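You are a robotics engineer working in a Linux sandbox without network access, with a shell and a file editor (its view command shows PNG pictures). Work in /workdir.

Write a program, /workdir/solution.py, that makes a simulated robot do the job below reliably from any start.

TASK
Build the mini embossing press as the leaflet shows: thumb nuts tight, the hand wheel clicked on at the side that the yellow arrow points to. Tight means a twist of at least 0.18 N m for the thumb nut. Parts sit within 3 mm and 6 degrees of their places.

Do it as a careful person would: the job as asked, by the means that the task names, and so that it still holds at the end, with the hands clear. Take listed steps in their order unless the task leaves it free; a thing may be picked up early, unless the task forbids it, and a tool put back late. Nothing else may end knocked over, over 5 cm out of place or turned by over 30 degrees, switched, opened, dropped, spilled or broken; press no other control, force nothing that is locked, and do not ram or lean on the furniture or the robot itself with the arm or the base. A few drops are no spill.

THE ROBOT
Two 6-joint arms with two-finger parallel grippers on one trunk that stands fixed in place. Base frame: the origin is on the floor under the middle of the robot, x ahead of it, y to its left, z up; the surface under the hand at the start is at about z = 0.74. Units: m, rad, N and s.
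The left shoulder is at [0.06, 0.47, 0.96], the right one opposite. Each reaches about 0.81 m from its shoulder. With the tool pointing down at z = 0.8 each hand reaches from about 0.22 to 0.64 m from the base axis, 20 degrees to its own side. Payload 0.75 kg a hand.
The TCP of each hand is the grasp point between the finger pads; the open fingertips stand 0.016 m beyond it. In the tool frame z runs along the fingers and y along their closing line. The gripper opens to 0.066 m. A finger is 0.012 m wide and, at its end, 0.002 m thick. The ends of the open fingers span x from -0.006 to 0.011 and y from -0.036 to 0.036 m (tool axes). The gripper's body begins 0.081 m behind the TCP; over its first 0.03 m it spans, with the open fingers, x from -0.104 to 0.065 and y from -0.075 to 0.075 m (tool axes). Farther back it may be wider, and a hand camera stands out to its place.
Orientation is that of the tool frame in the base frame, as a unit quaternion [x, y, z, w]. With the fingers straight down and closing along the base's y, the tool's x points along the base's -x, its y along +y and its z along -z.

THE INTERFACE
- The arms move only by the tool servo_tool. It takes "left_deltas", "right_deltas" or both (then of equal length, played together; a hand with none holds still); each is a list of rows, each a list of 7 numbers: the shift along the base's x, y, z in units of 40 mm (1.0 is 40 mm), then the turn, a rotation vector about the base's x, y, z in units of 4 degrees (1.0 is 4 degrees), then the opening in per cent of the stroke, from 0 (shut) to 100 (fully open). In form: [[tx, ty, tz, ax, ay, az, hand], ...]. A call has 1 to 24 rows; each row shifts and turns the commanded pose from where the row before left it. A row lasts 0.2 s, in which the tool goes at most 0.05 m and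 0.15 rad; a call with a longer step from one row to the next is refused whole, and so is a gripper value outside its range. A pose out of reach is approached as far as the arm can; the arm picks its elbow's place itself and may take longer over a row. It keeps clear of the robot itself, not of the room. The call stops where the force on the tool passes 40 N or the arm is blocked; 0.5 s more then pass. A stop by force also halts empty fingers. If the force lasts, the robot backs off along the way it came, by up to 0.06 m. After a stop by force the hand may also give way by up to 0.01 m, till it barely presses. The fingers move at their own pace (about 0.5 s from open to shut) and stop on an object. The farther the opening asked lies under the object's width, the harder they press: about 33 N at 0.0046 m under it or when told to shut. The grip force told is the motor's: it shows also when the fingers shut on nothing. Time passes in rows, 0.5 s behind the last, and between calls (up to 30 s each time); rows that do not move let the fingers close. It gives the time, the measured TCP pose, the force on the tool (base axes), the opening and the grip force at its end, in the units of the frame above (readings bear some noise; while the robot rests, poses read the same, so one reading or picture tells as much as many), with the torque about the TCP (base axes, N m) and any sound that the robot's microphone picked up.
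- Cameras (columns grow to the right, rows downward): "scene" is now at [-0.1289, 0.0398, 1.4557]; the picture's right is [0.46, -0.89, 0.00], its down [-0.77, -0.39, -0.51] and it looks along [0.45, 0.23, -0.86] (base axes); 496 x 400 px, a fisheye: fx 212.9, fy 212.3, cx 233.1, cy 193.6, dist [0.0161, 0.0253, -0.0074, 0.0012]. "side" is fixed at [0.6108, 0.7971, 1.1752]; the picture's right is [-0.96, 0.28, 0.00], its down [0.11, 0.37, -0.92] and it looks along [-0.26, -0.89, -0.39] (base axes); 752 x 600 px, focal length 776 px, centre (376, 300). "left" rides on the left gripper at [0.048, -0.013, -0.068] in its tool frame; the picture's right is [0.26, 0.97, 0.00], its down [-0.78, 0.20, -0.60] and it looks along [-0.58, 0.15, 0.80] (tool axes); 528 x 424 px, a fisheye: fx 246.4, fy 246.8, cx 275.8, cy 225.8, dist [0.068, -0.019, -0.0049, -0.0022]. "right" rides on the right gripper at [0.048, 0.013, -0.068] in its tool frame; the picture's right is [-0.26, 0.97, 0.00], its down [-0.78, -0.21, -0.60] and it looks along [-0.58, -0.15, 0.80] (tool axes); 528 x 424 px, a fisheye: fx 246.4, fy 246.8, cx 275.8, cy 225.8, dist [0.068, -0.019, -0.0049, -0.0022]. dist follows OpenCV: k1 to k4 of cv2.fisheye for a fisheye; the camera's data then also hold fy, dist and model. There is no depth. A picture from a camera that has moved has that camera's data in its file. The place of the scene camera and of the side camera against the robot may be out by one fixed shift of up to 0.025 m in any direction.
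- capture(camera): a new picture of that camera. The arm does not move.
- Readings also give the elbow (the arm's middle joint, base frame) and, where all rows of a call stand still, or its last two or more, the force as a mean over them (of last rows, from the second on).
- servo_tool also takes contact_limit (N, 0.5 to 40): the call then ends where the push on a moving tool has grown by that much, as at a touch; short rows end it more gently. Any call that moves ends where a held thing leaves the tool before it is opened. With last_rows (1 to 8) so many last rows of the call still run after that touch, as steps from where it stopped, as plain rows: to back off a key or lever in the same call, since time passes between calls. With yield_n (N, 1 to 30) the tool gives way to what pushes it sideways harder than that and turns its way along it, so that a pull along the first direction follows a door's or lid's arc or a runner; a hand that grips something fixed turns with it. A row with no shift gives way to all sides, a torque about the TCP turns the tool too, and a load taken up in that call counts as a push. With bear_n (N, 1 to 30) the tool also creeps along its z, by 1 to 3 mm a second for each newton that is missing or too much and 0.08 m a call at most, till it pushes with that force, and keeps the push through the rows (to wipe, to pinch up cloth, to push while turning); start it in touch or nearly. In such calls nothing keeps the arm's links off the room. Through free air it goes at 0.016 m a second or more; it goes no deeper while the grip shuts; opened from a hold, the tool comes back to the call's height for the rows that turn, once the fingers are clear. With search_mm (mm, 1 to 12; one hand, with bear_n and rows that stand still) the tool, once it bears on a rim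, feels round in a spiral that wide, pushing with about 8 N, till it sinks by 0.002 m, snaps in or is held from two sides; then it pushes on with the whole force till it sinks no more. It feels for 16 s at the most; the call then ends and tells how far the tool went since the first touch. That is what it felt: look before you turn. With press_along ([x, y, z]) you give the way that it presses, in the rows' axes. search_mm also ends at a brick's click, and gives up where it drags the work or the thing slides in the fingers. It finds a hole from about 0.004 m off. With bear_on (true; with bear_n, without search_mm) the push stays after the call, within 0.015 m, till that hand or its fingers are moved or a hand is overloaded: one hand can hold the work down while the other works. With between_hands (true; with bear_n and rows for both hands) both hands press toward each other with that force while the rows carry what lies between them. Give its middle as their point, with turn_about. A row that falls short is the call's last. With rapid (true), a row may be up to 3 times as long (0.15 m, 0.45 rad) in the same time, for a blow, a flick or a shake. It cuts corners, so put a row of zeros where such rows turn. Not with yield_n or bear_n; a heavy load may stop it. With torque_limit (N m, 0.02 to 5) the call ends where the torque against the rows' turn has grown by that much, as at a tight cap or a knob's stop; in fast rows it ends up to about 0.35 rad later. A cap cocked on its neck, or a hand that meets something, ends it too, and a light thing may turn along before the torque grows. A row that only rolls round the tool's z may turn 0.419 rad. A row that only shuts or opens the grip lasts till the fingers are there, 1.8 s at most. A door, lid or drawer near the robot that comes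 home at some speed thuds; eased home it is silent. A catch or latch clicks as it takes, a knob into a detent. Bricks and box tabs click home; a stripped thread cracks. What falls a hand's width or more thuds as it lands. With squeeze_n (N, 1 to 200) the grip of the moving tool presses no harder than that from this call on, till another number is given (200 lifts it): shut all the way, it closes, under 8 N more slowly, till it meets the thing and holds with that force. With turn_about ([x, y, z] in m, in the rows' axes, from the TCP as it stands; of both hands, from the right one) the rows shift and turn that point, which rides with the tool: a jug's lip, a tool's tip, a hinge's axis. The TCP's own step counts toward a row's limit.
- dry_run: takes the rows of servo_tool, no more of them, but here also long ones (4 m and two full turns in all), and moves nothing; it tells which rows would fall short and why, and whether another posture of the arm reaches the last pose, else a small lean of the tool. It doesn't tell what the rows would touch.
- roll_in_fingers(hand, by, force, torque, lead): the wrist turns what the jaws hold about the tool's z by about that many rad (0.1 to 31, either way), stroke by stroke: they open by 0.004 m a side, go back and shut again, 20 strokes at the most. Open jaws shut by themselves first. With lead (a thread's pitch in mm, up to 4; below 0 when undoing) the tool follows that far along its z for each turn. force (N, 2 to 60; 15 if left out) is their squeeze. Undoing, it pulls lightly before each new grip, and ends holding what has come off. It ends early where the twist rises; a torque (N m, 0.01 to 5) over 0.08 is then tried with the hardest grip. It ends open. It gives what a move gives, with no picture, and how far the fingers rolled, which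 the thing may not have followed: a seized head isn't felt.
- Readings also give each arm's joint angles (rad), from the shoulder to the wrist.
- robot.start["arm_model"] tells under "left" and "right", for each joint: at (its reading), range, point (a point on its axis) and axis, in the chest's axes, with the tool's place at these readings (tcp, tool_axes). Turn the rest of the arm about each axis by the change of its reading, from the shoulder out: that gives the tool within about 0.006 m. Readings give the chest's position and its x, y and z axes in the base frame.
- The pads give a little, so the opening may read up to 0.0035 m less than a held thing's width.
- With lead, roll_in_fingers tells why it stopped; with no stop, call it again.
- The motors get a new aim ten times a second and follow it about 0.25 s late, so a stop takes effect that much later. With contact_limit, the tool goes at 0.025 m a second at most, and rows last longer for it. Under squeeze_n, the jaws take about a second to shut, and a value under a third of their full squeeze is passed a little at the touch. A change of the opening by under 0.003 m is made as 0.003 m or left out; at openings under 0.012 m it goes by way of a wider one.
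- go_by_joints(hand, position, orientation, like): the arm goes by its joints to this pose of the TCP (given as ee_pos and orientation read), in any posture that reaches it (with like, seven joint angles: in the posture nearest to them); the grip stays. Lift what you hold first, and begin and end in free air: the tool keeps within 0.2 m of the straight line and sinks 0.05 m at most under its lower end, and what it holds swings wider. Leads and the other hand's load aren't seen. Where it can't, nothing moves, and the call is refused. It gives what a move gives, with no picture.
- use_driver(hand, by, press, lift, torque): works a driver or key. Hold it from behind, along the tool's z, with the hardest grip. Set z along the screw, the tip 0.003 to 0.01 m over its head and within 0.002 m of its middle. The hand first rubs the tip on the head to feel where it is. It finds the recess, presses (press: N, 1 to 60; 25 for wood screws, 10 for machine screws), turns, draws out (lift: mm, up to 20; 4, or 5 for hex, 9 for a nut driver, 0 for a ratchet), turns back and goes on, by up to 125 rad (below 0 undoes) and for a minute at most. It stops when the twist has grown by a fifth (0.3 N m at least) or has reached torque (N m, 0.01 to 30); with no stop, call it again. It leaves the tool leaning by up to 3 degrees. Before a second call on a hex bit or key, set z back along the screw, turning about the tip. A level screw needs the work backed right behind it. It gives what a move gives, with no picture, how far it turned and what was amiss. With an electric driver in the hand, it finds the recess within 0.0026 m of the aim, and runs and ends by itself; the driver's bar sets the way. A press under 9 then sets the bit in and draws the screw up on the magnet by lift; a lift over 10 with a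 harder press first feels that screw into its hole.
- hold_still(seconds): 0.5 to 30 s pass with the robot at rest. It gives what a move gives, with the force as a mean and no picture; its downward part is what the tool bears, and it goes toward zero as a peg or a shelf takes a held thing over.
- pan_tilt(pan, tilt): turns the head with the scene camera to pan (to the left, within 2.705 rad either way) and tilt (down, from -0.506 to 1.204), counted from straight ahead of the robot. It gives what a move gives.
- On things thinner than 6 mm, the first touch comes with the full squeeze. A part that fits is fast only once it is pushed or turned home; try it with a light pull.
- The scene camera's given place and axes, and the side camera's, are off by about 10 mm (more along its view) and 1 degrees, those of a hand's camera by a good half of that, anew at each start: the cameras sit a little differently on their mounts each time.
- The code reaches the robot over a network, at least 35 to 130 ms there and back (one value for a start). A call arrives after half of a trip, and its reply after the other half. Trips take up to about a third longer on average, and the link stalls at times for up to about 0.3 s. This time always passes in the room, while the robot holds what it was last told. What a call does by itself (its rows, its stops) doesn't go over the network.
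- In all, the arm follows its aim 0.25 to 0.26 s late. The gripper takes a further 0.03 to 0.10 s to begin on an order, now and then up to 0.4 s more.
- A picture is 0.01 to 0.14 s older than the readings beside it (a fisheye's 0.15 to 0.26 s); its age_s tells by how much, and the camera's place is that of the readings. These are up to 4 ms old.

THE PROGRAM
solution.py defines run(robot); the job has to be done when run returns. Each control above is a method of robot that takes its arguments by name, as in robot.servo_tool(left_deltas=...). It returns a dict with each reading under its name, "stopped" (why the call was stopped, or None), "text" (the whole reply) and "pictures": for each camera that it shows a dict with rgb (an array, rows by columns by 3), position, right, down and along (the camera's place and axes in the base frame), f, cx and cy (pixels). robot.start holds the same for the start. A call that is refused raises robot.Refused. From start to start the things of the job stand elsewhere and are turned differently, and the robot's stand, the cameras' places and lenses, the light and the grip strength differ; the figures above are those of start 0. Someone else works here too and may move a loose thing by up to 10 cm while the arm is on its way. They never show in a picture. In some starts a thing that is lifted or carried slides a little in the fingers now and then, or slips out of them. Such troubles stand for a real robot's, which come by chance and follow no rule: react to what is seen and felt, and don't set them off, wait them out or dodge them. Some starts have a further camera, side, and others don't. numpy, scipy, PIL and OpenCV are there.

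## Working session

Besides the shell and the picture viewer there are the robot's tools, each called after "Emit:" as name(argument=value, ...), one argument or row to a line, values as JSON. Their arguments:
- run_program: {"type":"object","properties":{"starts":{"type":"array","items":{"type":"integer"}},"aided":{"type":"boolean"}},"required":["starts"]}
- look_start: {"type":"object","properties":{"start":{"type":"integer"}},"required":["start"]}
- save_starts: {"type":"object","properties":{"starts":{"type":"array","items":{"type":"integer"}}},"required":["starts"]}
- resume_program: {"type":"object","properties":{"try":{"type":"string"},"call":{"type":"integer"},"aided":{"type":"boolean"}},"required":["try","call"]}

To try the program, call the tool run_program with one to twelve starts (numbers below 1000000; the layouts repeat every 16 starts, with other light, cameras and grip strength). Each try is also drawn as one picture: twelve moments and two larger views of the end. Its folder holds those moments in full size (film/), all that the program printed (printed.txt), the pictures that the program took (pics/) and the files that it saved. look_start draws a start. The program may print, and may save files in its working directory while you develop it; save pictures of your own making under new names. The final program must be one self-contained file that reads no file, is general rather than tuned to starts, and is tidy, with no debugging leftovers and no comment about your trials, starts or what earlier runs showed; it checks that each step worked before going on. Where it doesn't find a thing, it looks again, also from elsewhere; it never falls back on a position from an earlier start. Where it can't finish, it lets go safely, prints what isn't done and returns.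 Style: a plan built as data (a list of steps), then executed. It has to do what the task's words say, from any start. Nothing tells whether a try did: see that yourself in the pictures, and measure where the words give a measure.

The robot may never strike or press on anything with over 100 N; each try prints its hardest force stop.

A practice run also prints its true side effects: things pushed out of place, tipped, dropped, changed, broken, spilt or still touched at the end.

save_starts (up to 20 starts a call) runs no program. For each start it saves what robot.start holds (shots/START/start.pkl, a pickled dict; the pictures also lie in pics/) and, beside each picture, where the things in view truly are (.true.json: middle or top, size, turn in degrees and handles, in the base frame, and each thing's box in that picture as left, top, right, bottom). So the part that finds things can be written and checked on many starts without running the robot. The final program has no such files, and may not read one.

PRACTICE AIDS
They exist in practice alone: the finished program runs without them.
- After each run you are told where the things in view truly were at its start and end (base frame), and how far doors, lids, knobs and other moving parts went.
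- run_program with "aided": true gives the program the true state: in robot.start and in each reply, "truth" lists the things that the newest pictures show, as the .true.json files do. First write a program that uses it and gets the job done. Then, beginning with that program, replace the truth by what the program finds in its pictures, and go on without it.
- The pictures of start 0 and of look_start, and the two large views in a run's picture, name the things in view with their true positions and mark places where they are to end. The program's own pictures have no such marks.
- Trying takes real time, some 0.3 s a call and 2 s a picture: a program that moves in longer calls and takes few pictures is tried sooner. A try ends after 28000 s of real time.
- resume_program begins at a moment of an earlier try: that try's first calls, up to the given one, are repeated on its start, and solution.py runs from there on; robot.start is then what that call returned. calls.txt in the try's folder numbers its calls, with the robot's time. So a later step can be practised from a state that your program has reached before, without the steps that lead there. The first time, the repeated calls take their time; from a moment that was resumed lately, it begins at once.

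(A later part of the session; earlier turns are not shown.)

```bash
cd /workdir && cat src/a_geometry.py src/b_shapes.py src/c_vision.py
```

```text
import collections
import functools
import itertools

import cv2
import numpy as np
from scipy.spatial import cKDTree
from scipy.spatial.transform import Rotation

MM = 0.001
DEG = np.pi / 180
X, Y, Z = np.eye(3)
HANDS = ("left", "right")
BOARD_TOP = 0.749
TABLE_TOP = 0.740


# ---------------------------------------------------------------- rigid motions

def unit(v):
    v = np.asarray(v, float)
    return v / (np.linalg.norm(v, axis=-1, keepdims=True) + 1e-12)


def cross(a, b):
    return a[..., [1, 2, 0]] * b[..., [2, 0, 1]] - a[..., [2, 0, 1]] * b[..., [1, 2, 0]]


def dot(a, b):
    return (a * b).sum(-1)


def rot(v):
    """Rotation matrix of a rotation vector."""
    return cv2.Rodrigues(np.array(v, float))[0]


def rotvec(R):
    return Rotation.from_matrix(R).as_rotvec()


def pose(p=(0, 0, 0), R=None):
    T = np.eye(4)
    T[:3, 3] = p
    if R is not None:
        T[:3, :3] = R
    return T


def inv(T):
    return pose(-T[:3, 3] @ T[:3, :3], T[:3, :3].T)


def apply(T, points):
    return points @ T[:3, :3].T + T[:3, 3]


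def shifted(T, shift):
    return pose(T[:3, 3] + shift, T[:3, :3])


def backed(T, distance):
    return shifted(T, -T[:3, 2] * distance)


def nudged(T, step):
    """T shifted by step[:3] and turned about its own origin by step[3:], in world axes."""
    return pose(T[:3, 3] + step[:3], rot(step[3:]) @ T[:3, :3])


def between(A, B):
    """The step that nudges A into B."""
    return np.r_[B[:3, 3] - A[:3, 3], rotvec(B[:3, :3] @ A[:3, :3].T)]


def apart(A, B):
    """Distance and angle between two poses."""
    step = between(A, B)
    return np.linalg.norm(step[:3]), np.linalg.norm(step[3:])


def angle(a, b):
    return np.arccos(np.clip(dot(unit(a), unit(b)), -1, 1))


def turn_to(a, b):
    """The smallest rotation that takes direction a to direction b."""
    axis = cross(unit(a), unit(b))
    if np.linalg.norm(axis) < 1e-9:
        axis = cross(unit(a), np.eye(3)[np.argmin(np.abs(a))])
    return rot(unit(axis) * angle(a, b))


def sigmas(shift, turn):
    """Information matrix of a pose known to `shift` metres and `turn` radians."""
    return np.diag(1 / np.r_[np.ones(3) * shift, np.ones(3) * turn] ** 2)


# ---------------------------------------------------------------- shapes

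OUTER, ROUND, MARK, BLIND = range(4)
PLANES = 14


class Shape:
    """A rigid body, described in millimetres: sampled edges to look for in pictures,
    and convex solids that hide and bump into other things. It looks the same when turned about its axle.

    An edge sample has a point on the axis of its fillet, a tangent, the normals of
    the two faces that meet there, the fillet's radius and the colour it belongs to."""

    def __init__(self, colour, spacing=2.5, axle=0 * Z):
        self.colour, self.spacing, self.axle = colour, spacing, axle
        self.samples, self.solids = [], []

    def line(self, a, b, n1, n2, radius=0.0, kind=OUTER, colour=None):
        a, b, n1, n2 = (np.array(v, float) for v in (a, b, n1, n2))
        length = np.linalg.norm(b - a)
        count = max(1, int(length / self.spacing + 0.377))
        inset = (n1 + n2) * radius / (1 + dot(n1, n2)) if kind == OUTER else 0
        for t in (np.arange(count) + 0.5) / count:
            self.samples.append([*(a + (b - a) * t - inset), *unit(b - a), *n1, *n2, radius,
                                 length / count, kind, COLOURS.index(colour or self.colour)])

    def solid(self, normals, offsets, centre, reach):
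        pad = PLANES - len(offsets)
        self.solids.append((np.pad(np.array(normals, float), ((0, pad), (0, 0)), "edge"),
                            np.pad(np.array(offsets, float), (0, pad), "edge"), centre, reach))

    def block(self, low, high):
        low, high = np.array(low, float), np.array(high, float)
        self.solid(np.r_[np.eye(3), -np.eye(3)], np.r_[high, -low], (low + high) / 2,
                   np.linalg.norm(high - low) / 2)

    def prism(self, corners, axis, low, high, radius=0.0, kind=OUTER):
        """Edges of an extruded outline, given anticlockwise about the axis."""
        up, u, v = np.roll(np.eye(3), -axis, 0)
        points = [a * u + b * v for a, b in corners]
        ahead = points[1:] + points[:1]
        faces = [unit(cross(b - a, up)) for a, b in zip(points, ahead)]
        for a, b, face, before in zip(points, ahead, faces, faces[-1:] + faces[:-1]):
            trim = unit(b - a) * min(radius, np.linalg.norm(b - a) / 4)
            self.line(a + trim + up * low, b - trim + up * low, face, -up, radius, kind)
            self.line(a + trim + up * high, b - trim + up * high, face, up, radius, kind)
            if dot(face, before) < 0.5:
                convex = dot(cross(before, face), up) > 0
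                self.line(a + up * (low + radius), a + up * (high - radius), before, face,
                          radius * convex, kind)

    def box(self, low, high, radius=0.0, kind=OUTER):
        (x0, y0, z0), (x1, y1, z1) = low, high
        self.prism([(x0, y0), (x1, y0), (x1, y1), (x0, y1)], 2, z0, z1, radius, kind)
        self.block(low, high)

    def taper(self, low, high):
        """The solid between two level rectangles, each given as (z, x0, x1, y0, y1)."""
        a, b = (np.array([(x0, y0, z), (x1, y0, z), (x1, y1, z), (x0, y1, z)], float)
                for z, x0, x1, y0, y1 in (low, high))
        faces = unit(cross(np.roll(a, -1, 0) - a, b - a))
        for k in range(4):
            self.line(a[k], b[k], faces[k - 1], faces[k], kind=BLIND)
            self.line(b[k - 1], b[k], faces[k - 1], Z, kind=BLIND)
        centre = (a.mean(0) + b.mean(0)) / 2
        self.solid([*faces, Z, -Z], [*dot(faces, a), high[0], -low[0]], centre,
                   np.linalg.norm(np.r_[a, b] - centre, axis=1).max())

    def circle(self, centre, up, size, radius=0.0, kind=OUTER, colour=None):
        """The rim of a round face that looks along `up`, or a ring marked on that face."""
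        centre, up = np.array(centre, float), np.array(up, float)
        u = unit(cross(up, np.eye(3)[np.argmin(np.abs(up))]))
        v = cross(up, u)
        count = max(12, int(2 * np.pi * size / self.spacing + 0.377))
        for a in np.arange(count) * 2 * np.pi / count:
            out = u * np.cos(a) + v * np.sin(a)
            half = cross(up, out) * np.pi * size / count
            point = centre + out * size
            self.line(point - half, point + half, up if kind == MARK else out, up, radius, kind, colour)

    def rod(self, a, b, size, radius=0.0, ends=(True, True), colour=None):
        a, b = np.array(a, float), np.array(b, float)
        up = unit(b - a)
        for side in (X, -X):
            self.line(a + up * radius, b - up * radius, side, side, size, ROUND, colour)
        for centre, face, wanted in zip((a, b), (-up, up), ends):
            if wanted:
                self.circle(centre, face, size, radius, OUTER, colour)
        u = unit(cross(up, np.eye(3)[np.argmin(np.abs(up))]))
        sides = [rot(up * k * np.pi / 6) @ u for k in range(12)]
        self.solid(sides + [up, -up], [dot(n, a) + size * 0.97 for n in sides] + [dot(up, b), -dot(up, a)],
                   (a + b) / 2, np.hypot(size, np.linalg.norm(b - a) / 2))

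    def done(self):
        s = np.array(self.samples)
        self.point, self.tangent, self.n1, self.n2 = s[:, :3] * MM, s[:, 3:6], s[:, 6:9], s[:, 9:12]
        self.radius, self.length = s[:, 12] * MM, s[:, 13] * MM
        self.kind, self.paint = s[:, 14].astype(int), s[:, 15].astype(int)
        normals, offsets, centres, reaches = (np.array(v) for v in zip(*self.solids))
        self.convex = Solids(normals, offsets * MM, centres * MM, reaches * MM)
        hard = (self.kind != MARK) & (self.radius < 6 * MM)
        self.hull, self.girth = self.point[hard], self.radius[hard]
        self.middle = (self.hull.min(0) + self.hull.max(0)) / 2
        self.reach = (np.linalg.norm(self.hull - self.middle, axis=1) + self.girth).max()
        return self


class Solids:
    """A set of convex solids, each a list of planes with a sphere round it."""

    def __init__(self, normals, offsets, centres, reaches):
        self.normals, self.offsets, self.centres, self.reaches = normals, offsets, centres, reaches

    def moved(self, T, grow=0.0):
        normals = self.normals @ T[:3, :3].T
        return Solids(normals, self.offsets + normals @ T[:3, 3] + grow,
                      apply(T, self.centres), self.reaches + 2 * grow)

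    @staticmethod
    def joined(sets):
        return Solids(*(np.concatenate([getattr(s, field) for s in sets])
                        for field in ("normals", "offsets", "centres", "reaches")))

    def hit(self, eye, points):
        """For the ray from eye to each point, the share of its length at which it first meets a solid."""
        rays, to = points - eye, self.centres - eye
        along = unit(rays) @ to.T
        i, j = np.nonzero((dot(to, to) - along ** 2 < self.reaches ** 2) & (along > -self.reaches))
        slope = np.einsum("pkd,pd->pk", self.normals[j], rays[i])
        slope[np.abs(slope) < 1e-12] = 1e-12
        t = (self.offsets - self.normals @ eye)[j] / slope
        enter = np.where(slope < 0, t, 0).max(1, initial=0)
        leave = np.where(slope > 0, t, np.inf).min(1, initial=np.inf)
        first = np.full(len(points), np.inf)
        np.minimum.at(first, i, np.where(enter < leave, enter, np.inf))
        return first

    def contain(self, points):
        return (np.einsum("skd,...d->...sk", self.normals, points) <= self.offsets).all(-1).any(-1)

    def distance(self, points, girth, limit):
        """The least distance from the points (balls of that girth) to the solids, at most limit."""
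        girth = np.broadcast_to(girth, len(points))
        gap2 = dot(points, points)[:, None] - 2 * points @ self.centres.T + dot(self.centres, self.centres)
        i, j = np.nonzero(gap2 < (self.reaches + limit + girth[:, None]) ** 2)
        outside = np.einsum("pkd,pd->pk", self.normals[j], points[i]) - self.offsets[j]
        return (outside.max(1, initial=-1) - girth[i]).min(initial=limit)
# ---------------------------------------------------------------- the parts, in millimetres

# Each colour as logarithms of red / green, blue / green and brightness, against the grey board:
# their means, their spreads and their correlations.
PALETTE = {
    "teal": ((-0.70, 0.01, -0.40), (0.096, 0.022, 0.26), (-0.21, -0.18, 0.12)),
    "cream": ((0.01, -0.09, 0.17), (0.066, 0.032, 0.22), (-0.75, -0.65, 0.54)),
    "brass": ((0.26, -0.90, -0.66), (0.090, 0.220, 0.31), (-0.70, -0.74, 0.52)),
    "pink": ((0.69, 0.26, -0.35), (0.110, 0.058, 0.36), (0.55, -0.45, 0.10)),
    "black": ((0.04, 0.00, -1.05), (0.038, 0.025, 0.33), (0.10, -0.14, -0.10)),
    "steel": ((0.04, 0.00, -0.18), (0.169, 0.024, 0.33), (0.19, -0.39, -0.03)),
    "yellow": ((0.05, -0.84, 0.01), (0.059, 0.143, 0.20), (-0.77, -0.34, 0.37)),
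    "wood": ((0.18, -0.31, -0.10), (0.054, 0.041, 0.24), (-0.66, -0.61, 0.49)),
    "board": ((0.00, 0.00, 0.07), (0.021, 0.012, 0.17), (0.20, -0.28, -0.14)),
    "wall": ((0.86, 0.11, -0.64), (0.063, 0.032, 0.24), (-0.20, -0.55, 0.24)),
}
COLOURS = list(PALETTE)
SIDES = (-1, 1)
STUDS = [(i * 27, j * 48) for j in SIDES for i in SIDES]
STUD_TOP = 95.3


def rounded(x, y, r):
    """Outline of a rectangle with round corners."""
    return [(sx * (x - r) + r * np.cos(a), sy * (y - r) + r * np.sin(a))
            for k, (sx, sy) in enumerate(((1, 1), (-1, 1), (-1, -1), (1, -1)))
            for a in (k + np.linspace(0, 1, 5)) * np.pi / 2]


def board_shape():
    """Origin on top, in the middle."""
    s = Shape("board", 8)
    s.box((-160, -330, -9), (160, 330, 0))
    return s.done()


def furniture_shape():
    """The table and the beam that carries the arms, in the robot's frame."""
    s = Shape("wood", 5000)
    s.box((150, -1000, 700), (1200, 1000, TABLE_TOP / MM))
    s.box((-200, -700, 700), (150, 700, 900))
    return s.done()


def cradles_shape():
    """The wooden rails on the board, in the board's frame."""
    s = Shape("wood", 4)
    for side in SIDES:
        for x, y, dx, dy, height in ((85, -160 + side * 26, 35, 4, 17), (-101 + side * 17, 195, 3, 30, 7),
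                                     (-101 + side * 17, -185, 3, 30, 7), (-25 + side * 25, -273, 3, 14, 9)):
            s.box((x - dx, y - dy, 0), (x + dx, y + dy, height))
    return s.done()


def leaflet_shape():
    s = Shape("cream", 10)
    s.box((0, -210, 0), (1, 210, 297))
    return s.done()


def base_shape():
    """Origin on top of the plate. The arrow points along -y."""
    s = Shape("teal", 4)
    s.prism(rounded(86, 68, 10), 2, -15.5, 0, 1.5)
    s.block((-85, -67, -15.5), (85, 67, 0))
    for x, y in STUDS:
        s.rod((x, y, 0), (x, y, STUD_TOP - 1), 3, 0, (True, False), "steel")
        s.circle((x, y, STUD_TOP), Z, 3, 1.2, colour="steel")
    for x in (-65, -33, 33, 65):
        s.rod((x, 0, 0), (x, 0, 16), 4, 1.2, colour="steel")
    arrow = [(5.1, -33.8), (5.1, -47.8), (12.6, -47.8), (0, -63.1), (-12.6, -47.8), (-5.1, -47.8), (-5.1, -33.8)]
    for a, b in zip(arrow, arrow[1:] + arrow[:1]):
        s.line((a[0] - 63, a[1], 0), (b[0] - 63, b[1], 0), Z, Z, 0, MARK, "yellow")
    return s.done()


def frame_shape():
    s = Shape("teal", 3)
    x, y, z, slot, floor = 36.9, 9.1, 78, 6.44, 14
    s.prism([(0, -x), (z, -x), (z, -slot), (floor, -slot), (floor, slot), (z, slot), (z, x), (0, x)], 1, -y, y, 1)
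    s.block((-x, -y, 0), (-slot, y, z))
    s.block((slot, -y, 0), (x, y, z))
    s.block((-slot, -y, 0), (slot, y, floor))
    for side in SIDES:
        s.circle((side * 27, 0, z), Z, 3.65, kind=MARK)
        s.circle((side * 27, 0, 0), -Z, 3.65, kind=MARK)
    return s.done()


def block_shape():
    s = Shape("brass", 1.8)
    s.box((-5.85, -9.55, -12.25), (5.85, 9.55, 12.25), 0.6)
    s.box((-10.3, 9.55, -8.2), (10.3, 11.96, 8.2), 0.6)
    s.box((-10.3, -11.96, -8.2), (10.3, -9.55, 8.2), 0.6)
    return s.done()


def bed_shape():
    s = Shape("cream", 3)
    s.box((-29, -26, 0), (29, 26, 35.7), 2)
    for side in SIDES:
        s.circle((side * 16, 0, 35.7), Z, 4.5, kind=MARK)
        s.circle((side * 16, 0, 0), -Z, 4.5, kind=MARK)
    return s.done()


def roller_shape(colour, shafts, spigot=None):
    s = Shape(colour, axle=Y)
    s.rod(-Y * 33.7, Y * 33.7, 16, 0.7)
    for side, end in zip((-Y, Y), shafts):
        s.rod(side * 33.7, side * 38, 8.5, 0.3, (False, True), "steel")
        s.rod(side * 38, side * end, 5.92, 0.4, (False, True), "steel")
    if spigot:
        s.rod(-Y * shafts[0], -Y * spigot, 4.35, 0.5, (False, True))
    return s.done()


def bridge_shape():
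    s = Shape("cream", 3)
    s.prism(rounded(37.2, 58.3, 5.4), 2, 0, 10, 1.2)
    s.block((-37.2, -58.3, 0), (37.2, 58.3, 10))
    s.box((-6.6, -14.9, 7), (6.6, 14.9, 24.7), 2)
    for side in SIDES:
        s.box((-5.65, side * 48 - 7.7, -19), (5.65, side * 48 + 7.7, 2), 0.7)
    for x, y in STUDS:
        s.circle((x, y, 10), Z, 3.6, kind=MARK)
        s.circle((x, y, 0), -Z, 3.6, kind=MARK)
    return s.done()


def nut_shape():
    s = Shape("pink", 2, axle=Z)
    s.rod(-Z * 3.5, Z * 7.5, 12.5)
    s.rod(-Z * 7.5, -Z * 3.5, 9, 0.3, (True, False))
    for side in (Z, -Z):
        s.circle(side * 7.5, side, 2.95, kind=MARK)
    return s.done()


def wheel_shape():
    """Origin at the mouth of the bore, which opens towards +y."""
    s = Shape("pink", axle=Y)
    s.rod(-Y * 28, -Y * 8.1, 26.7, 0.5)
    s.rod(-Y * 8.1, 0 * Y, 11, 0.5, (False, True))
    s.circle(0 * Y, Y, 4.76, kind=MARK)
    return s.done()


def finger_shape():
    """The finger on the tool's +y side, with the gripper shut."""
    s = Shape("black", 4)
    cuts = ((16, -1, 9.5, 0, 2), (0, -6.5, 12, 1.7, 9), (-20, -14, 16, 3.7, 17), (-38, -21, 22, 5.1, 25.5),
            (-52, -26, 30, 6.1, 27), (-74, -22, 22, 7.5, 27))
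    for end, root in zip(cuts, cuts[1:]):
        s.taper(root, end)
    return s.done()


def palm_shape():
    """The left gripper behind its fingers; the right one is its mirror image."""
    s = Shape("black", 12)
    for low, high in (((-19, -76, -98), (19, 76, -74)), ((-38, -22, -132), (14, 22, -86)),
                      ((-114, -23, -135), (-38, 23, -95)), ((19, -29, -92), (62, -3, -72)),
                      ((-42, -42, -230), (42, 42, -132))):
        s.box(low, high)
    return s.done()


def forearm_shape():
    """Origin at the wrist, x away from the elbow."""
    s = Shape("black", 25)
    s.box((-330, -38, -38), (35, 38, 38))
    return s.done()


SHAPES = dict(furniture=furniture_shape(), board=board_shape(), cradles=cradles_shape(), leaflet=leaflet_shape(), base=base_shape(),
              frame=frame_shape(), block=block_shape(), bed=bed_shape(), rubber=roller_shape("black", (56, 56)),
              steel=roller_shape("steel", (63.6, 56), 76.2), bridge=bridge_shape(), nut=nut_shape(),
              wheel=wheel_shape(), finger=finger_shape(), palm=palm_shape(), forearm=forearm_shape())
# ---------------------------------------------------------------- pictures

USUAL_GREY = np.array([175.0, 158, 155])
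GRAZING = 0.12


def tones(rgb, grey):
    logs = np.log((rgb / grey * 170 + 8) / 178)
    return np.stack([logs[..., 0] - logs[..., 1], logs[..., 2] - logs[..., 1], logs.mean(-1)], -1)


def told_camera(picture):
    axes = np.array([picture["right"], picture["down"], picture["along"]]).T
    return pose(picture["position"], Rotation.from_matrix(axes).as_matrix())


class View:
    """One picture with the camera's lens, and its pose T as far as it is known."""

    size = 6

    def __init__(self, picture, arm=None):
        self.image = picture["rgb"].astype(np.float32)
        self.smooth = cv2.GaussianBlur(self.image, (0, 0), 0.8)
        self.focal = np.array([picture["f"], picture.get("fy", picture["f"])])
        self.centre = np.array([picture["cx"], picture["cy"]])
        self.dist = picture.get("dist") if picture.get("model") == "fisheye" else None
        lit = cv2.morphologyEx((self.smooth.max(2) > 9).astype(np.uint8), cv2.MORPH_OPEN, np.ones((5, 5)))
        disc = cv2.fillConvexPoly(np.zeros_like(lit), cv2.convexHull(cv2.findNonZero(lit)), 1)
        self.valid = cv2.erode(disc, np.ones((9, 9)), borderValue=0) > 0
        self.T, self.arm, self.hiders = told_camera(picture), arm, []
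        self.info = sigmas(0.2 * MM, 0.05 * DEG)
        if arm:
            self.q = arm.joints(self.T @ inv(arm.mount))
            self.T = arm.camera(self.q)
        self.sort_colours(arm.grey if arm else USUAL_GREY)

    def sort_colours(self, grey):
        """Work out how likely each pixel is to show each colour of the palette."""
        seen, odds = tones(self.smooth, grey.astype(np.float32)), []
        for mean, spread, (a, b, c) in PALETTE.values():
            root = np.linalg.cholesky(np.array([[1, a, b], [a, 1, c], [b, c, 1]]) * np.outer(spread, spread))
            off = cv2.transform(seen, np.linalg.solve(root, np.c_[np.eye(3), np.negative(mean)]))
            odds.append((1 + dot(off, off) / 8) ** -5.5 / np.float32(np.linalg.det(root)))
        self.odds = np.stack([(255 * p).astype(np.uint8) for p in odds / sum(odds)], -1)

    def tie(self):
        """How far the view is from where its arm's readings put it."""
        return between(self.arm.camera(self.q), self.T), [(self, np.eye(6)), (self.arm, -self.arm.sway(self.q))]

    def move(self, step):
        self.T = nudged(self.T, step)

    def bent(self, theta):
        if self.dist is None:
            return np.tan(theta)
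        k, t2 = self.dist, theta * theta
        return theta * (1 + t2 * (k[0] + t2 * (k[1] + t2 * (k[2] + t2 * k[3]))))

    def pixels(self, local):
        off = np.hypot(local[..., 0], local[..., 1]) + 1e-12
        theta = np.arctan2(off, local[..., 2])
        bent = np.where(theta < 1.35, self.bent(np.minimum(theta, 1.35)), 10)
        return local[..., :2] * (bent / off)[..., None] * self.focal + self.centre

    def project(self, points):
        return self.pixels((points - self.T[:3, 3]) @ self.T[:3, :3])

    def rays(self, pixels):
        """Unit rays through the pixels, in the camera's axes."""
        flat = (pixels - self.centre) / self.focal
        off = np.linalg.norm(flat, axis=-1) + 1e-12
        table = np.linspace(0, 1.35, 600)
        theta = np.interp(off, self.bent(table), table)
        return np.concatenate([flat * (np.sin(theta) / off)[..., None], np.cos(theta)[..., None]], -1)

    def cell(self, pixels):
        """Row and column of the nearest pixel in the picture."""
        u = np.clip(pixels, 0, np.array(self.valid.shape[::-1]) - 1).round().astype(int)
        return u[..., 1], u[..., 0]

    def sees(self, points, others=()):
        """Which of the points are in the picture, with nothing in front of them."""
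        seen = self.valid[self.cell(self.project(points))]
        hiders = self.hiders + [other.solids(0.3 * MM) for other in others]
        if hiders:
            seen[seen] = Solids.joined(hiders).hit(self.T[:3, 3], points[seen]) > 1
        return seen

    def sample(self, pixels):
        u = pixels.astype(np.float32)
        return cv2.remap(self.image, u[..., 0], u[..., 1], cv2.INTER_LINEAR, borderMode=cv2.BORDER_REPLICATE)

    def chance(self, pixels, paint):
        """How likely the pixels are to show those colours."""
        return self.odds[(*self.cell(pixels), paint)] / 255


class Body:
    """A shape at a pose T. In a fit it is tied to `prior` as strongly as `info` says, and takes its riders along."""

    size = 6

    def __init__(self, kind, T, info=None):
        self.kind, self.shape, self.T, self.prior, self.info = kind, SHAPES[kind], T, T, info
        self.carrier, self.riders = None, []

    def loosen(self, shift, turn):
        self.prior, self.info = self.T, sigmas(shift, turn)
        return self

    def tie(self):
        return between(self.prior, self.T), [(self, np.eye(6))]

    def put(self, T):
        for rider in self.riders:
            rider.T = T @ inv(self.T) @ rider.T
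        self.T = T

    def move(self, step):
        axle = self.T[:3, :3] @ self.shape.axle
        self.put(nudged(self.T, step - np.r_[0 * Z, axle * (axle @ step[3:])]))

    def ride(self, carrier):
        if self.carrier:
            self.carrier.riders.remove(self)
        self.carrier = carrier
        if carrier:
            carrier.riders.append(self)

    def solids(self, grow=0.0):
        return self.shape.convex.moved(self.T, grow)

    def hull(self):
        return apply(self.T, self.shape.hull)

    def middle(self):
        return apply(self.T, self.shape.middle)


def outline(view, body):
    """The edge samples of a body that face the camera: their numbers, their places
    in the body's frame, their outward directions and whether they lie on its silhouette."""
    s = body.shape
    sight = s.point - apply(inv(body.T), view.T[:3, 3])
    look = unit(sight)
    face1, face2 = -dot(s.n1, look), -dot(s.n2, look)
    side = cross(s.tangent, look)
    slant = np.linalg.norm(side, axis=1)
    side /= slant[:, None] + 1e-9
    rod = s.kind == ROUND
    ridge = unit(s.n1 + s.n2)
    side *= np.where(rod, s.n1[:, 0], np.sign(dot(side, ridge)))[:, None]
    sine = np.clip(s.radius / (np.linalg.norm(sight, axis=1) * slant + 1e-9), 0, 0.9)[:, None]
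    side = side * np.sqrt(1 - sine ** 2) - unit(look - s.tangent * dot(look, s.tangent)[:, None]) * sine
    flatter, fuller = np.minimum(face1, face2), np.maximum(face1, face2)
    rim = ((flatter <= GRAZING) & (fuller > 2 * GRAZING)) | rod
    crease = flatter > np.where(s.kind == MARK, 0.25, GRAZING)
    k = np.nonzero((rim | crease) & (slant > 0.25) & (s.kind != BLIND))[0]
    out = np.where(rim[:, None], side, ridge)[k]
    return k, s.point[k] + out * s.radius[k, None], out, rim[k]


class Edges:
    """The edges of one body as seen in one view."""

    def __init__(self, view, body, others=()):
        self.view, self.body = view, body
        k, place, out, rim = outline(view, body)
        world, eye = apply(body.T, place), view.T[:3, 3]
        lifted = world + out @ body.T[:3, :3].T * 0.5 * MM
        keep = body.solids(-0.25 * MM).hit(eye, lifted) > 1
        facing = keep.sum()
        keep &= view.sees(lifted + unit(eye - lifted) * 1.5 * MM, [other for other in others if other is not body])
        self.hidden = facing - keep.sum()
        self.k, self.place, self.out, self.rim = k[keep], place[keep], out[keep], rim[keep]
        self.weight = self.strength = self.share = self.offset = np.zeros(len(self.k))

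    def search(self, reach):
        """Look across each predicted edge for the nearest good edge in the picture."""
        view, s, k = self.view, self.body.shape, self.k
        if not len(k):
            return
        R = self.body.T[:3, :3]
        world = apply(self.body.T, self.place)
        self.pixels = pixels = view.project(world)
        run = view.project(world + s.tangent[k] @ R.T * s.length[k, None]) - pixels
        along = unit(run)
        across = along[:, ::-1] * [1, -1]
        across *= np.where(dot(across, view.project(world + self.out @ R.T * MM) - pixels) < 0, -1, 1)[:, None]
        pitch = 0.5 if reach <= 6 else 1.0
        lead = int(1 / pitch)
        steps = np.arange(-reach - 1 - pitch, reach + 1 + 1.5 * pitch, pitch)
        line = pixels[:, None] + across[:, None] * steps[:, None]
        profile = sum(view.sample(line + along[:, None] * t) for t in (-1.2, 0, 1.2)) / 3
        rise = profile[:, 2 * lead:] - profile[:, :-2 * lead]
        level = profile[:, lead:-lead].mean(2) + 30
        slope = np.sqrt(dot(rise, rise) / 3 + dot(rise, rise) - rise.sum(2) ** 2 / 3)
        left, peak, right = slope[:, :-2], slope[:, 1:-1], slope[:, 2:]
        steps, line = steps[lead + 1:-lead - 1], line[:, lead + 1:-lead - 1]
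        contrast = (peak / level[:, 1:-1]) ** 2
        paint = s.paint[k, None]
        inner, outer = (view.chance(line + across[:, None] * t, paint) for t in (-2, 2))
        fits = np.where(self.rim[:, None], (0.1 + 0.9 * inner) * (1 - 0.4 * outer),
                        0.6 * (0.1 + 0.9 * np.maximum(inner, outer)))
        fits = np.where(paint == COLOURS.index("steel"), 0.7, fits)
        good = contrast / (contrast + 0.06 ** 2) * contrast ** 0.15 * fits * ((peak >= left) & (peak > right))
        best = (good / (1 + (steps / (0.6 * reach)) ** 2)).argmax(1)
        at = np.arange(len(k)), best
        bend = np.minimum(left[at] - 2 * peak[at] + right[at], -1e-6)
        self.offset = steps[best] + pitch * np.clip(0.5 * (left[at] - right[at]) / bend, -0.5, 0.5)
        found = pixels + across * self.offset[:, None]
        self.found = found
        self.plane = unit(cross(view.rays(found), view.rays(found + along / 2)))
        sharp = self.rim | (s.kind[k] == MARK)
        self.share = np.minimum(np.linalg.norm(run, axis=1) / 4, 1) \
            * np.where(sharp, 1, np.where(s.radius[k] > 0.8 * MM, 0.05, 0.25))
        self.strength = np.minimum(good[at] / 0.3, 1)
        self.weight = self.share * self.strength

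    def errors(self):
        """Distances in pixels from the edges found, and how they change as the points move."""
        world = apply(self.body.T, self.place)
        sight = world - self.view.T[:3, 3]
        slope = self.plane @ self.view.T[:3, :3].T * (self.view.focal[0] / np.linalg.norm(sight, axis=1))[:, None]
        return dot(slope, sight), slope, world

    def support(self):
        """How much of the expected outline is there, how much was expected, and how much is hidden."""
        if not len(self.k):
            return 0.0, 0.0, 0.0
        return ((self.weight / (1 + (self.errors()[0] / 1.2) ** 4)).sum(), self.share.sum(),
                self.hidden * self.share.mean())


def settle(sightings, free, scale):
    """One robust Gauss-Newton step of the free views, bodies and arms."""
    ends = np.cumsum([thing.size for thing in free])
    slot = {thing: slice(end - thing.size, end) for thing, end in zip(free, ends)}
    H, g = np.zeros((ends[-1],) * 2), np.zeros(ends[-1])

    def add(error, weighted, parts):
        parts = [(slot[thing], J) for thing, J in parts if thing in slot]
        for own, J in parts:
            left = weighted(J.T)
            g[own] += left @ error
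            for other, K in parts:
                H[own, other] += left @ K

    for thing in free:
        error, parts = thing.tie()
        add(error, lambda Jt: Jt @ thing.info, parts)
    for seen in sightings:
        if len(seen.k):
            error, slope, world = seen.errors()
            weight = seen.weight / (1 + (error / scale) ** 2) ** 2 / max(0.6, scale / 2) ** 2
            add(error, lambda Jt: Jt * weight,
                [(thing, sign * np.hstack([slope, cross(world - thing.T[:3, 3], slope)]))
                 for thing, sign in ((seen.body, 1), (seen.body.carrier, 1), (seen.view, -1)) if thing in slot])
    step = -np.linalg.solve(H, g)
    for thing in free:
        thing.move(step[slot[thing]])


def fit(views, bodies, free, reaches, others=()):
    """Move the free views, bodies and arms until the bodies' edges match the pictures."""
    for reach in reaches:
        sightings = [Edges(view, body, others) for view in views for body in bodies]
        for seen in sightings:
            seen.search(reach)
        for scale in (0.7, 0.4, 0.3):
            settle(sightings, free, max(reach * scale, 0.9))
    return sightings


def match(sightings, body=None):
    """The share of the expected edges that are there, counted cautiously when few are in view."""
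    found, expected, hidden = sum((np.array(seen.support()) for seen in sightings if body in (None, seen.body)),
                                  np.zeros(3))
    return found / max(expected + 3, 0.25 * hidden)
```

```bash
cd /workdir && cat src/d_arm.py src/e_hand.py src/f_search.py
```

```text
# ---------------------------------------------------------------- one arm's geometry

TOOL_AT_ZERO = np.array([[0.0, 0, 1], [0, 1, 0], [-1, 0, 0]])
DOWN = np.diag([-1.0, 1, -1])
ERROR_SIGMAS = np.r_[[0.01, 0.01, 0.01, 0.06, 0.06, 0.02], [0.025, 0.025, 0.012], [0.005, 0.005, 0.08],
                     [0.008] * 3, [0.008] * 3]


def about(axis, a):
    """Rotation matrices about a coordinate axis, for an angle or an array of them."""
    a = np.asarray(a, float)
    R = np.zeros(a.shape + (3, 3))
    i, j = (axis + 1) % 3, (axis + 2) % 3
    R[..., axis, axis] = 1
    R[..., i, i] = R[..., j, j] = np.cos(a)
    R[..., j, i] = np.sin(a)
    R[..., i, j] = -np.sin(a)
    return R


def told_pose(reply, hand):
    return pose(reply[hand + "_ee_pos"], Rotation.from_quat(reply[hand + "_orientation"]).as_matrix())


class Arm:
    """Six joints: waist, shoulder, elbow, and a wrist that rolls, pitches and rolls.

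    `chain` and `joints` convert between joint angles and the pose that the robot tells.
    `tool` and `solve` do the same for the true pose in the world, using `error`: the joints'
    offsets, a shift and turn of the arm's foot, and a shift and turn of the camera on its mount.
    These are learnt from the pictures of the survey."""

    size = len(ERROR_SIGMAS)
    info = np.diag(1 / ERROR_SIGMAS ** 2)

    def __init__(self, start, hand):
        model = start["arm_model"][hand]
        used = [i for i, (low, high) in enumerate(model["range"]) if high > low]
        points = np.array(model["point"])[used]
        self.limits = np.array(model["range"])[used]
        self.sense = np.sign(model["axis"][used[0]][2])
        self.shoulder = points[1] + start["chest position"]
        upper = points[2] - points[1]
        self.upper, self.fore = np.linalg.norm(upper), np.linalg.norm(points[4] - points[2])
        self.hand = np.linalg.norm(model["tcp"] - points[4])
        heading = about(2, self.sense * model["at"][used[0]]) @ X
        self.crook = np.arctan2(upper @ heading, upper[2]) - model["at"][used[1]]
        self.side = 1 if hand == "left" else -1
        self.mount = pose(np.array([47.52, -12.56 * self.side, -67.82]) * MM,
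                          about(2, (90 - 14.81 * self.side) * DEG) @ about(0, -36.63 * DEG))
        self.error = np.zeros(self.size)
        self.grey = USUAL_GREY

    def chain(self, q, places=False):
        waist = about(2, self.sense * q[0])
        fore = waist @ about(1, q[1] + q[2] - np.pi / 2)
        rolled = fore @ about(0, self.sense * q[3])
        R = rolled @ about(1, q[4]) @ about(0, self.sense * q[5]) @ TOOL_AT_ZERO
        elbow = self.shoulder + waist @ about(1, q[1] + self.crook) @ Z * self.upper
        wrist = elbow + fore[:, 0] * self.fore
        T = pose(wrist + R[:, 2] * self.hand, R)
        if not places:
            return T
        axes = np.array([Z * self.sense, waist[:, 1], waist[:, 1], fore[:, 0] * self.sense,
                         rolled[:, 1], R[:, 2] * self.sense])
        return T, np.array([self.shoulder, self.shoulder, elbow, wrist, wrist, wrist]), axes

    def jacobian(self, q):
        T, places, axes = self.chain(q, True)
        return np.vstack([cross(axes, T[:3, 3] - places).T, axes.T])

    def joints(self, T):
        """Joint angles for one told pose or many, elbow up and wrist pitched down; NaN out of reach."""
        R = T[..., :3, :3]
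        wrist = T[..., :3, 3] - R[..., 2] * self.hand - self.shoulder
        heading = np.arctan2(wrist[..., 1], wrist[..., 0])
        span = np.linalg.norm(wrist, axis=-1)
        with np.errstate(invalid="ignore"):
            lift = np.arccos((span ** 2 + self.upper ** 2 - self.fore ** 2) / (2 * span * self.upper))
            bend = np.arccos((span ** 2 - self.upper ** 2 - self.fore ** 2) / (2 * self.upper * self.fore))
        lean = np.arccos(wrist[..., 2] / span) - lift
        fore = about(2, heading) @ about(1, lean + bend - np.pi / 2)
        W = np.swapaxes(fore, -1, -2) @ R @ TOOL_AT_ZERO.T
        return np.stack([self.sense * heading, lean - self.crook, bend + self.crook,
                         self.sense * np.arctan2(W[..., 1, 0], -W[..., 2, 0]),
                         np.arccos(np.clip(W[..., 0, 0], -1, 1)),
                         self.sense * np.arctan2(W[..., 0, 1], W[..., 0, 2])], -1)

    def foot(self, error):
        R = rot(error[9:12])
        return pose(self.shoulder + error[6:9] - R @ self.shoulder, R)

    def tool(self, q, error=None):
        error = self.error if error is None else error
        return self.foot(error) @ self.chain(q + error[:6])

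    def solve(self, T):
        return self.joints(inv(self.foot(self.error)) @ T) - self.error[:6]

    def eye(self, error=None):
        """The camera's pose in the tool's frame."""
        return nudged(self.mount, (self.error if error is None else error)[12:])

    def camera(self, q, error=None):
        return self.tool(q, error) @ self.eye(error)

    def comfort(self, q):
        """How far (rad) the joints are from their stops, a straight elbow and a straight wrist."""
        room = np.minimum(q - self.limits[:, 0], self.limits[:, 1] - q).min(-1)
        room = np.minimum(room, np.minimum(q[..., 2] - self.crook - 0.35, q[..., 4] - 0.2))
        return np.nan_to_num(np.minimum(room, 1.75 - np.abs(q[..., 3])), nan=-1)

    def sway(self, q):
        """How the camera's pose changes with `error`."""
        foot = self.foot(self.error)
        _, places, axes = self.chain(q + self.error[:6], True)
        places, axes, at = apply(foot, places), axes @ foot[:3, :3].T, self.camera(q)[:3, 3]
        J = np.zeros((6, self.size))
        J[:, :6] = np.vstack([cross(axes, at - places).T, axes.T])
        J[:, 6:12] = np.eye(6)
        J[:3, 9:12] = cross(np.eye(3), at - places[0]).T
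        J[:3, 12:15] = J[3:, 15:] = self.tool(q)[:3, :3]
        return J

    def tie(self):
        return self.error, [(self, np.eye(self.size))]

    def move(self, step):
        self.error = self.error + step
# ---------------------------------------------------------------- driving one arm

DEAD_BAND = np.array([2.0, 14.0, 5.5, 2.5, 3.5, 2.5]) * 1e-3
RECOIL = np.array([10.0, 6, 9, 21, 9, 19]) * 1e-3
STIFFNESS = np.array([45.0, 265, 227, 10, 37, 10])
SAG = 0.045
OPEN = 66 * MM
ROW_SHIFT, ROW_TURN = 0.048, 0.145
MIRROR = np.diag([1.0, -1, 1, 1])


def eased(rows):
    """Shares of a way at the end of each row, for a move that would take that many rows at full speed."""
    speeds = np.r_[0.5, np.ones(int(rows)), 0.6, 0.25]
    return np.cumsum(speeds) / speeds.sum()


class Bulk:
    """Several bodies taken as one, to tell clearances."""

    def __init__(self, bodies):
        self.solids = Solids.joined([body.solids() for body in bodies])
        self.points = np.concatenate([body.hull() for body in bodies])
        self.girth = np.concatenate([body.shape.girth for body in bodies])

    def clearance(self, other, T, limit):
        """The gap between this bulk and another placed at T, at most limit."""
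        return min(self.solids.distance(apply(T, other.points), other.girth, limit),
                   other.solids.distance(apply(inv(T), self.points), self.girth, limit))


class Hand(Arm):
    """An arm with its gripper, and what has been asked of them.

    `q` is where the joints are and `want` where they should be. The motors are sent to `aim`,
    which leads `want` by the sag and by `slack`, the part of the friction's dead band taken up."""

    def __init__(self, start, name):
        super().__init__(start, name)
        self.name = name
        self.bias, self.snaps = np.zeros(6), 0
        self.read(start)
        self.want = self.q
        self.slack = np.zeros(6)
        self.aim = self.q - self.sag(self.q)
        self.opening = OPEN
        self.load = None
        self.grasp = self.meant = self.hop = self.way_out = self.clear_at = None

    def read(self, reply):
        self.told = told_pose(reply, self.name)
        self.q = self.joints(nudged(self.told, self.bias))
        self.gap = reply[self.name + "_finger_gap"]
        self.twist = np.array(reply[self.name + "_moment"])

    def reread(self, q):
        """Take over the posture that comes with a picture, and learn from it the bias of the other readings."""
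        self.snaps += 1
        self.bias += (between(self.told, self.chain(q)) - self.bias) / min(self.snaps, 12)
        self.want, self.q = self.want + q - self.q, q
        self.carry()

    @property
    def T(self):
        return self.tool(self.q)

    def carry(self):
        if self.load:
            self.load.put(self.T @ self.grasp)

    def loosen_load(self, shift, turn):
        """Let a fit slide and turn the load between the pads, but hardly out of their plane."""
        slip = self.grasp @ inv(self.meant)
        load, T = self.load, self.T
        load.prior = T @ pose(slip[:3, 3] * [1, 0, 1], about(1, rotvec(slip[:3, :3])[1])) @ self.meant
        at_pads = np.eye(6)
        at_pads[:3, 3:] = cross(np.eye(3), T[:3, 3] - load.T[:3, 3]).T
        at_pads = np.kron(np.eye(2), T[:3, :3].T) @ at_pads
        load.info = at_pads.T @ sigmas([shift, 0.4 * MM, shift], [0.4 * DEG, turn, 0.4 * DEG]) @ at_pads

    def gripper(self, T, gap):
        """The two fingers and the palm, with the tool at T."""
        out = pose(Y * gap / 2)
        return [Body("finger", T @ out), Body("finger", T @ MIRROR @ out),
                Body("palm", T if self.side > 0 else T @ MIRROR)]

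    @functools.lru_cache(None)
    def bulk(self, gap):
        return Bulk(self.gripper(np.eye(4), gap))

    def forearm(self, q):
        """The forearm's pose."""
        _, places, axes = self.chain(q + self.error[:6], True)
        along = axes[3] * self.sense
        return self.foot(self.error) @ pose(places[3], np.c_[along, axes[1], cross(along, axes[1])])

    def bodies(self):
        return self.gripper(self.T, self.gap) + [Body("forearm", self.forearm(self.q))]

    def sag(self, q):
        reach = np.linalg.norm((self.chain(q)[:3, 3] - self.shoulder)[:2])
        return np.array([0, SAG * reach, 0, 0, 0, 0])

    def rows_to(self, aim):
        """Rows that take the command to these joint angles."""
        step = between(self.chain(self.aim), self.chain(aim))
        self.aim = aim
        count = int(max(np.linalg.norm(step[:3]) / ROW_SHIFT, np.linalg.norm(step[3:]) / ROW_TURN)) + 1
        row = np.r_[step[:3] / 0.04, step[3:] / (4 * DEG)] / count
        return [row.tolist() + [float(100 * np.clip(self.opening / OPEN, 0, 1))]] * count

    def rows(self, path):
        """Rows that lead the joints along the path, crossing the dead band where a joint turns back."""
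        rows = []
        for q in path:
            step = q - self.want
            slack = np.where(np.abs(step) > 2e-4, np.sign(step) * DEAD_BAND, self.slack)
            rows += self.rows_to(self.aim + step + slack - self.slack - self.sag(q) + self.sag(self.want))
            self.want, self.slack = q, slack
        return rows

    def easing(self):
        """Rows that take all strain off the joints without moving them."""
        aim = self.aim + self.q - self.want - self.slack
        self.want, self.slack = self.q, np.zeros(6)
        start = self.aim
        return [row for share in eased(np.abs(aim - start).max() / 0.03) for row in self.rows_to(start + (aim - start) * share)]

    def forget_aim(self):
        """After a stop the robot commands the pose that it has."""
        self.want, self.slack, self.aim = self.q, np.zeros(6), self.q

    def give(self, q, force, torque=(0, 0, 0)):
        """How far the joints must be asked beyond q for the tool to push and twist that hard."""
        return self.jacobian(q).T @ np.r_[force, torque] / STIFFNESS

    def trim(self, miss, lever, tolerance):
        """The joint step that best makes up for a small miss of the point at `lever` from the TCP.
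        A joint that would have to turn back is used only if that is worth its uncertain dead band."""
        J = self.jacobian(self.q + self.error[:6])
        J[:3] += cross(J[3:].T, lever).T
        J, miss = J / tolerance[:, None], miss / tolerance
        best, least = np.zeros(6), miss @ miss
        for used in itertools.product((0, 1), repeat=5):
            K = J * np.r_[1, used]
            step = np.linalg.solve(K.T @ K + np.eye(6) / 0.03 ** 2, K.T @ miss)
            doubt = (0.15 * np.abs(np.sign(step) * DEAD_BAND - self.slack) + 3e-4) * (step != 0)
            cost = ((J @ step - miss) ** 2).sum() + ((J * doubt) ** 2).sum()
            if cost < least:
                best, least = step, cost
        return best

    def swing(self, start, end, shift=0.034, turn=0.12):
        """A path from one posture to another, straight in joint space and gentle at its ends."""
        marks = [self.chain(start + (end - start) * t) for t in np.linspace(0, 1, 7)]
        moves = np.array([apart(a, b) for a, b in zip(marks, marks[1:])])
        return [start + (end - start) * t for t in eased((moves / [shift, turn]).max() * 6)]

    def line(self, start, end, shift=0.008, turn=0.06):
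        """A path of the true tool from one pose to another, straight in space."""
        step = between(start, end)
        rows = max(np.linalg.norm(step[:3]) / shift, np.linalg.norm(step[3:]) / turn)
        return list(self.solve(np.array([nudged(start, step * t) for t in eased(rows)])))

    def swoop(self, start, end):
        """A path by way of one pose to another. Every joint is drawn back at the first,
        so that friction holds them all alike at the second."""
        first, last = self.solve(start), self.solve(end)
        recoil = np.sign(last - first + 5e-4) * RECOIL
        return self.line(self.tool(self.want), start, 12 * MM) \
            + [first - recoil * share for share in (1, 1, 0.6, 0.25)] + self.line(start, end, 3 * MM)

    def leaning(self, x, y, z, heading, tilt):
        """Poses whose camera looks along `heading` and whose fingers lean away from the shoulder."""
        x, y, z, heading, tilt = np.broadcast_arrays(x, y, z, heading, tilt)
        out = np.arctan2(y - self.shoulder[1], x - self.shoulder[0])
        T = np.tile(np.eye(4), x.shape + (1, 1))
        T[..., :3, :3] = about(2, out) @ about(1, -tilt) @ about(2, heading - out) @ DOWN
        T[..., :3, 3] = np.stack([x, y, z], -1)
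        return T
# ---------------------------------------------------------------- finding things in pictures

UPRIGHT = np.eye(3)
ON_SIDE, ON_END = about(0, np.pi / 2), about(1, np.pi / 2)
# For each kind: the ways it may lie, each with the turns (degrees) to try about the vertical.
HALF_TURN, FULL_TURN = range(0, 180, 30), range(0, 360, 30)
POSTURES = dict(
    base=[(UPRIGHT, range(0, 180, 20))],
    board=[(UPRIGHT, range(0, 180, 6))],
    leaflet=[(about(1, 29 * DEG), range(-30, 31, 10))],
    frame=[(UPRIGHT, HALF_TURN), (ON_SIDE, FULL_TURN), (ON_END, FULL_TURN)],
    bridge=[(UPRIGHT, HALF_TURN), (about(1, 0.3), FULL_TURN), (about(1, 0.6), FULL_TURN), (about(0, 0.25), FULL_TURN)],
    bed=[(UPRIGHT, range(0, 180, 22)), (ON_SIDE, HALF_TURN), (ON_END, HALF_TURN)],
    wheel=[(UPRIGHT, FULL_TURN), (ON_SIDE, [0]), (ON_SIDE.T, [0])],
    nut=[(UPRIGHT, [0]), (ON_SIDE, HALF_TURN)],
    block=[(UPRIGHT, HALF_TURN), (ON_SIDE, HALF_TURN), (ON_END, HALF_TURN)],
    rubber=[(UPRIGHT, range(0, 180, 20))],
    steel=[(UPRIGHT, range(0, 360, 20))],
)
CELL = 4 * MM
SEEN, SURE, CLEARLY_SEEN = 0.45, 0.55, 0.72
# Things that look much the same when turned about by a half turn, and the y of the point they turn about.
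NEAR_TWINS = dict(base=0, steel=0, wheel=-18 * MM)


def ground(low, high, z):
    """A level lattice of points."""
    axes = np.arange(low[0], high[0], CELL), np.arange(low[1], high[1], CELL), [z]
    return np.stack(np.meshgrid(*axes, indexing="ij"), -1)[:, :, 0]


def lying(kind, R, place, level=BOARD_TOP):
    """The pose of a part that lies at a level with this rotation, its middle over this place."""
    shape = SHAPES[kind]
    lowest = (shape.hull @ R[2] - shape.girth).min()
    level = TABLE_TOP if kind in ("board", "leaflet") else level
    return pose(np.r_[(place - R @ shape.middle)[:2], level - lowest], R)


def agreement(views, lattice, colour, known):
    """How well the views agree that each point has this colour."""
    points = lattice.reshape(-1, 3)
    votes, voters = np.full(len(points), 0.05 * np.log(0.1)), np.full(len(points), 0.05)
    for view in views:
        weight = view.sees(points, known) / (1 + (np.linalg.norm(points - view.T[:3, 3], axis=1) / 0.35) ** 2)
        votes += weight * np.log(0.1 + 0.9 * view.chance(view.project(points), COLOURS.index(colour)))
        voters += weight
    return np.exp(votes / voters).reshape(lattice.shape[:2])


def guesses_at(kind, views, low, high, known, count, level=BOARD_TOP):
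    """The poses in which a part would best fill the space that has its colour, and no more than that."""
    shape = SHAPES[kind]
    rotations = [about(2, turn * DEG) @ R for R, turns in POSTURES[kind] for turn in turns]
    standing = Body(kind, lying(kind, rotations[0], Z, level))
    top = standing.T[2, 3] if kind == "base" else standing.hull()[:, 2].max()
    lattices = [ground(low, high, level + share * (top - level)) for share in (0.2, 0.5, 0.8)]
    slices = [agreement(views, lattice, shape.colour, known) for lattice in lattices]
    half = (int(shape.reach / CELL) + 3) * CELL
    scores = []
    for R in rotations:
        solids = shape.convex.moved(lying(kind, R, np.zeros(3), level), 1.5 * MM if kind != "leaflet" else CELL)
        cuts = [solids.contain(ground([-half] * 2, [half + CELL / 2] * 2, lattice[0, 0, 2])) for lattice in lattices]
        cores = np.array(cuts, float)
        rims = np.array([cv2.dilate(core, np.ones((7, 7))) for core in cores]) - cores
        kernels = cores / cores.sum() - 0.7 * rims / rims.sum()
        scores.append(sum(cv2.filter2D(cut, -1, kernel) for cut, kernel in zip(slices, kernels)))
    scores, guesses = np.array(scores), []
    info = np.diag(1 / np.array([0.02, 0.02, 0.008, 0.2, 0.2, 0.5]) ** 2)
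    while len(guesses) < count and scores.max() > 0.05:
        k, i, j = np.unravel_index(scores.argmax(), scores.shape)
        guesses.append(Body(kind, lying(kind, rotations[k], lattices[0][i, j], level), info))
        near = np.linalg.norm(lattices[0] - lattices[0][i, j], axis=-1) < 0.6 * shape.reach
        scores[:, near] *= 0.9
        scores[k, near] = 0
    return guesses


def clearest(views, body, known, count):
    """The views that show most of a body."""
    def shown(view):
        return view.sees(body.hull()[::5], known).sum() / np.linalg.norm(view.T[:3, 3] - body.middle()) ** 2
    return [view for view in sorted(views, key=shown, reverse=True)[:count] if shown(view) > 0]


def confirm(body, views, known):
    """Fit a guess to the pictures, and tell how well it matches them."""
    views = clearest(views, body, known, 4)
    wide = np.clip(body.shape.reach / MM / 4, 6, 20)
    for reaches in ((wide, wide * 0.7, 4), (wide * 0.7, 4, 3, 2)):
        quality = match(fit(views, [body] + body.riders, [body], reaches, known + body.riders)) if views else 0
        if quality < SURE / 2:
            break
    return quality


def right_way_round(body, views, known):
    if body.kind not in NEAR_TWINS:
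        return body
    twin = Body(body.kind, body.T @ pose(2 * Y * NEAR_TWINS[body.kind], about(2, np.pi)))
    rivals = body.loosen(5 * MM, 0.1), twin.loosen(5 * MM, 0.1)
    views = clearest(views, body, known, 8)
    return max(rivals, key=lambda rival: match(fit(views, [rival], [rival], (4, 3, 2), known)))


def find(kind, count, views, low, high, known, level=BOARD_TOP):
    """Up to `count` things of a kind within an area, besides those known."""
    found = []
    while len(found) < count:
        guesses = guesses_at(kind, views, low, high, known + found, 14, level)
        tried = [(confirm(guess, views, known + found), guess) for guess in guesses]
        quality, body = max(tried, key=lambda pair: pair[0], default=(0, None))
        if quality < SURE:
            break
        found.append(right_way_round(body, views, known + found))
    return found
```

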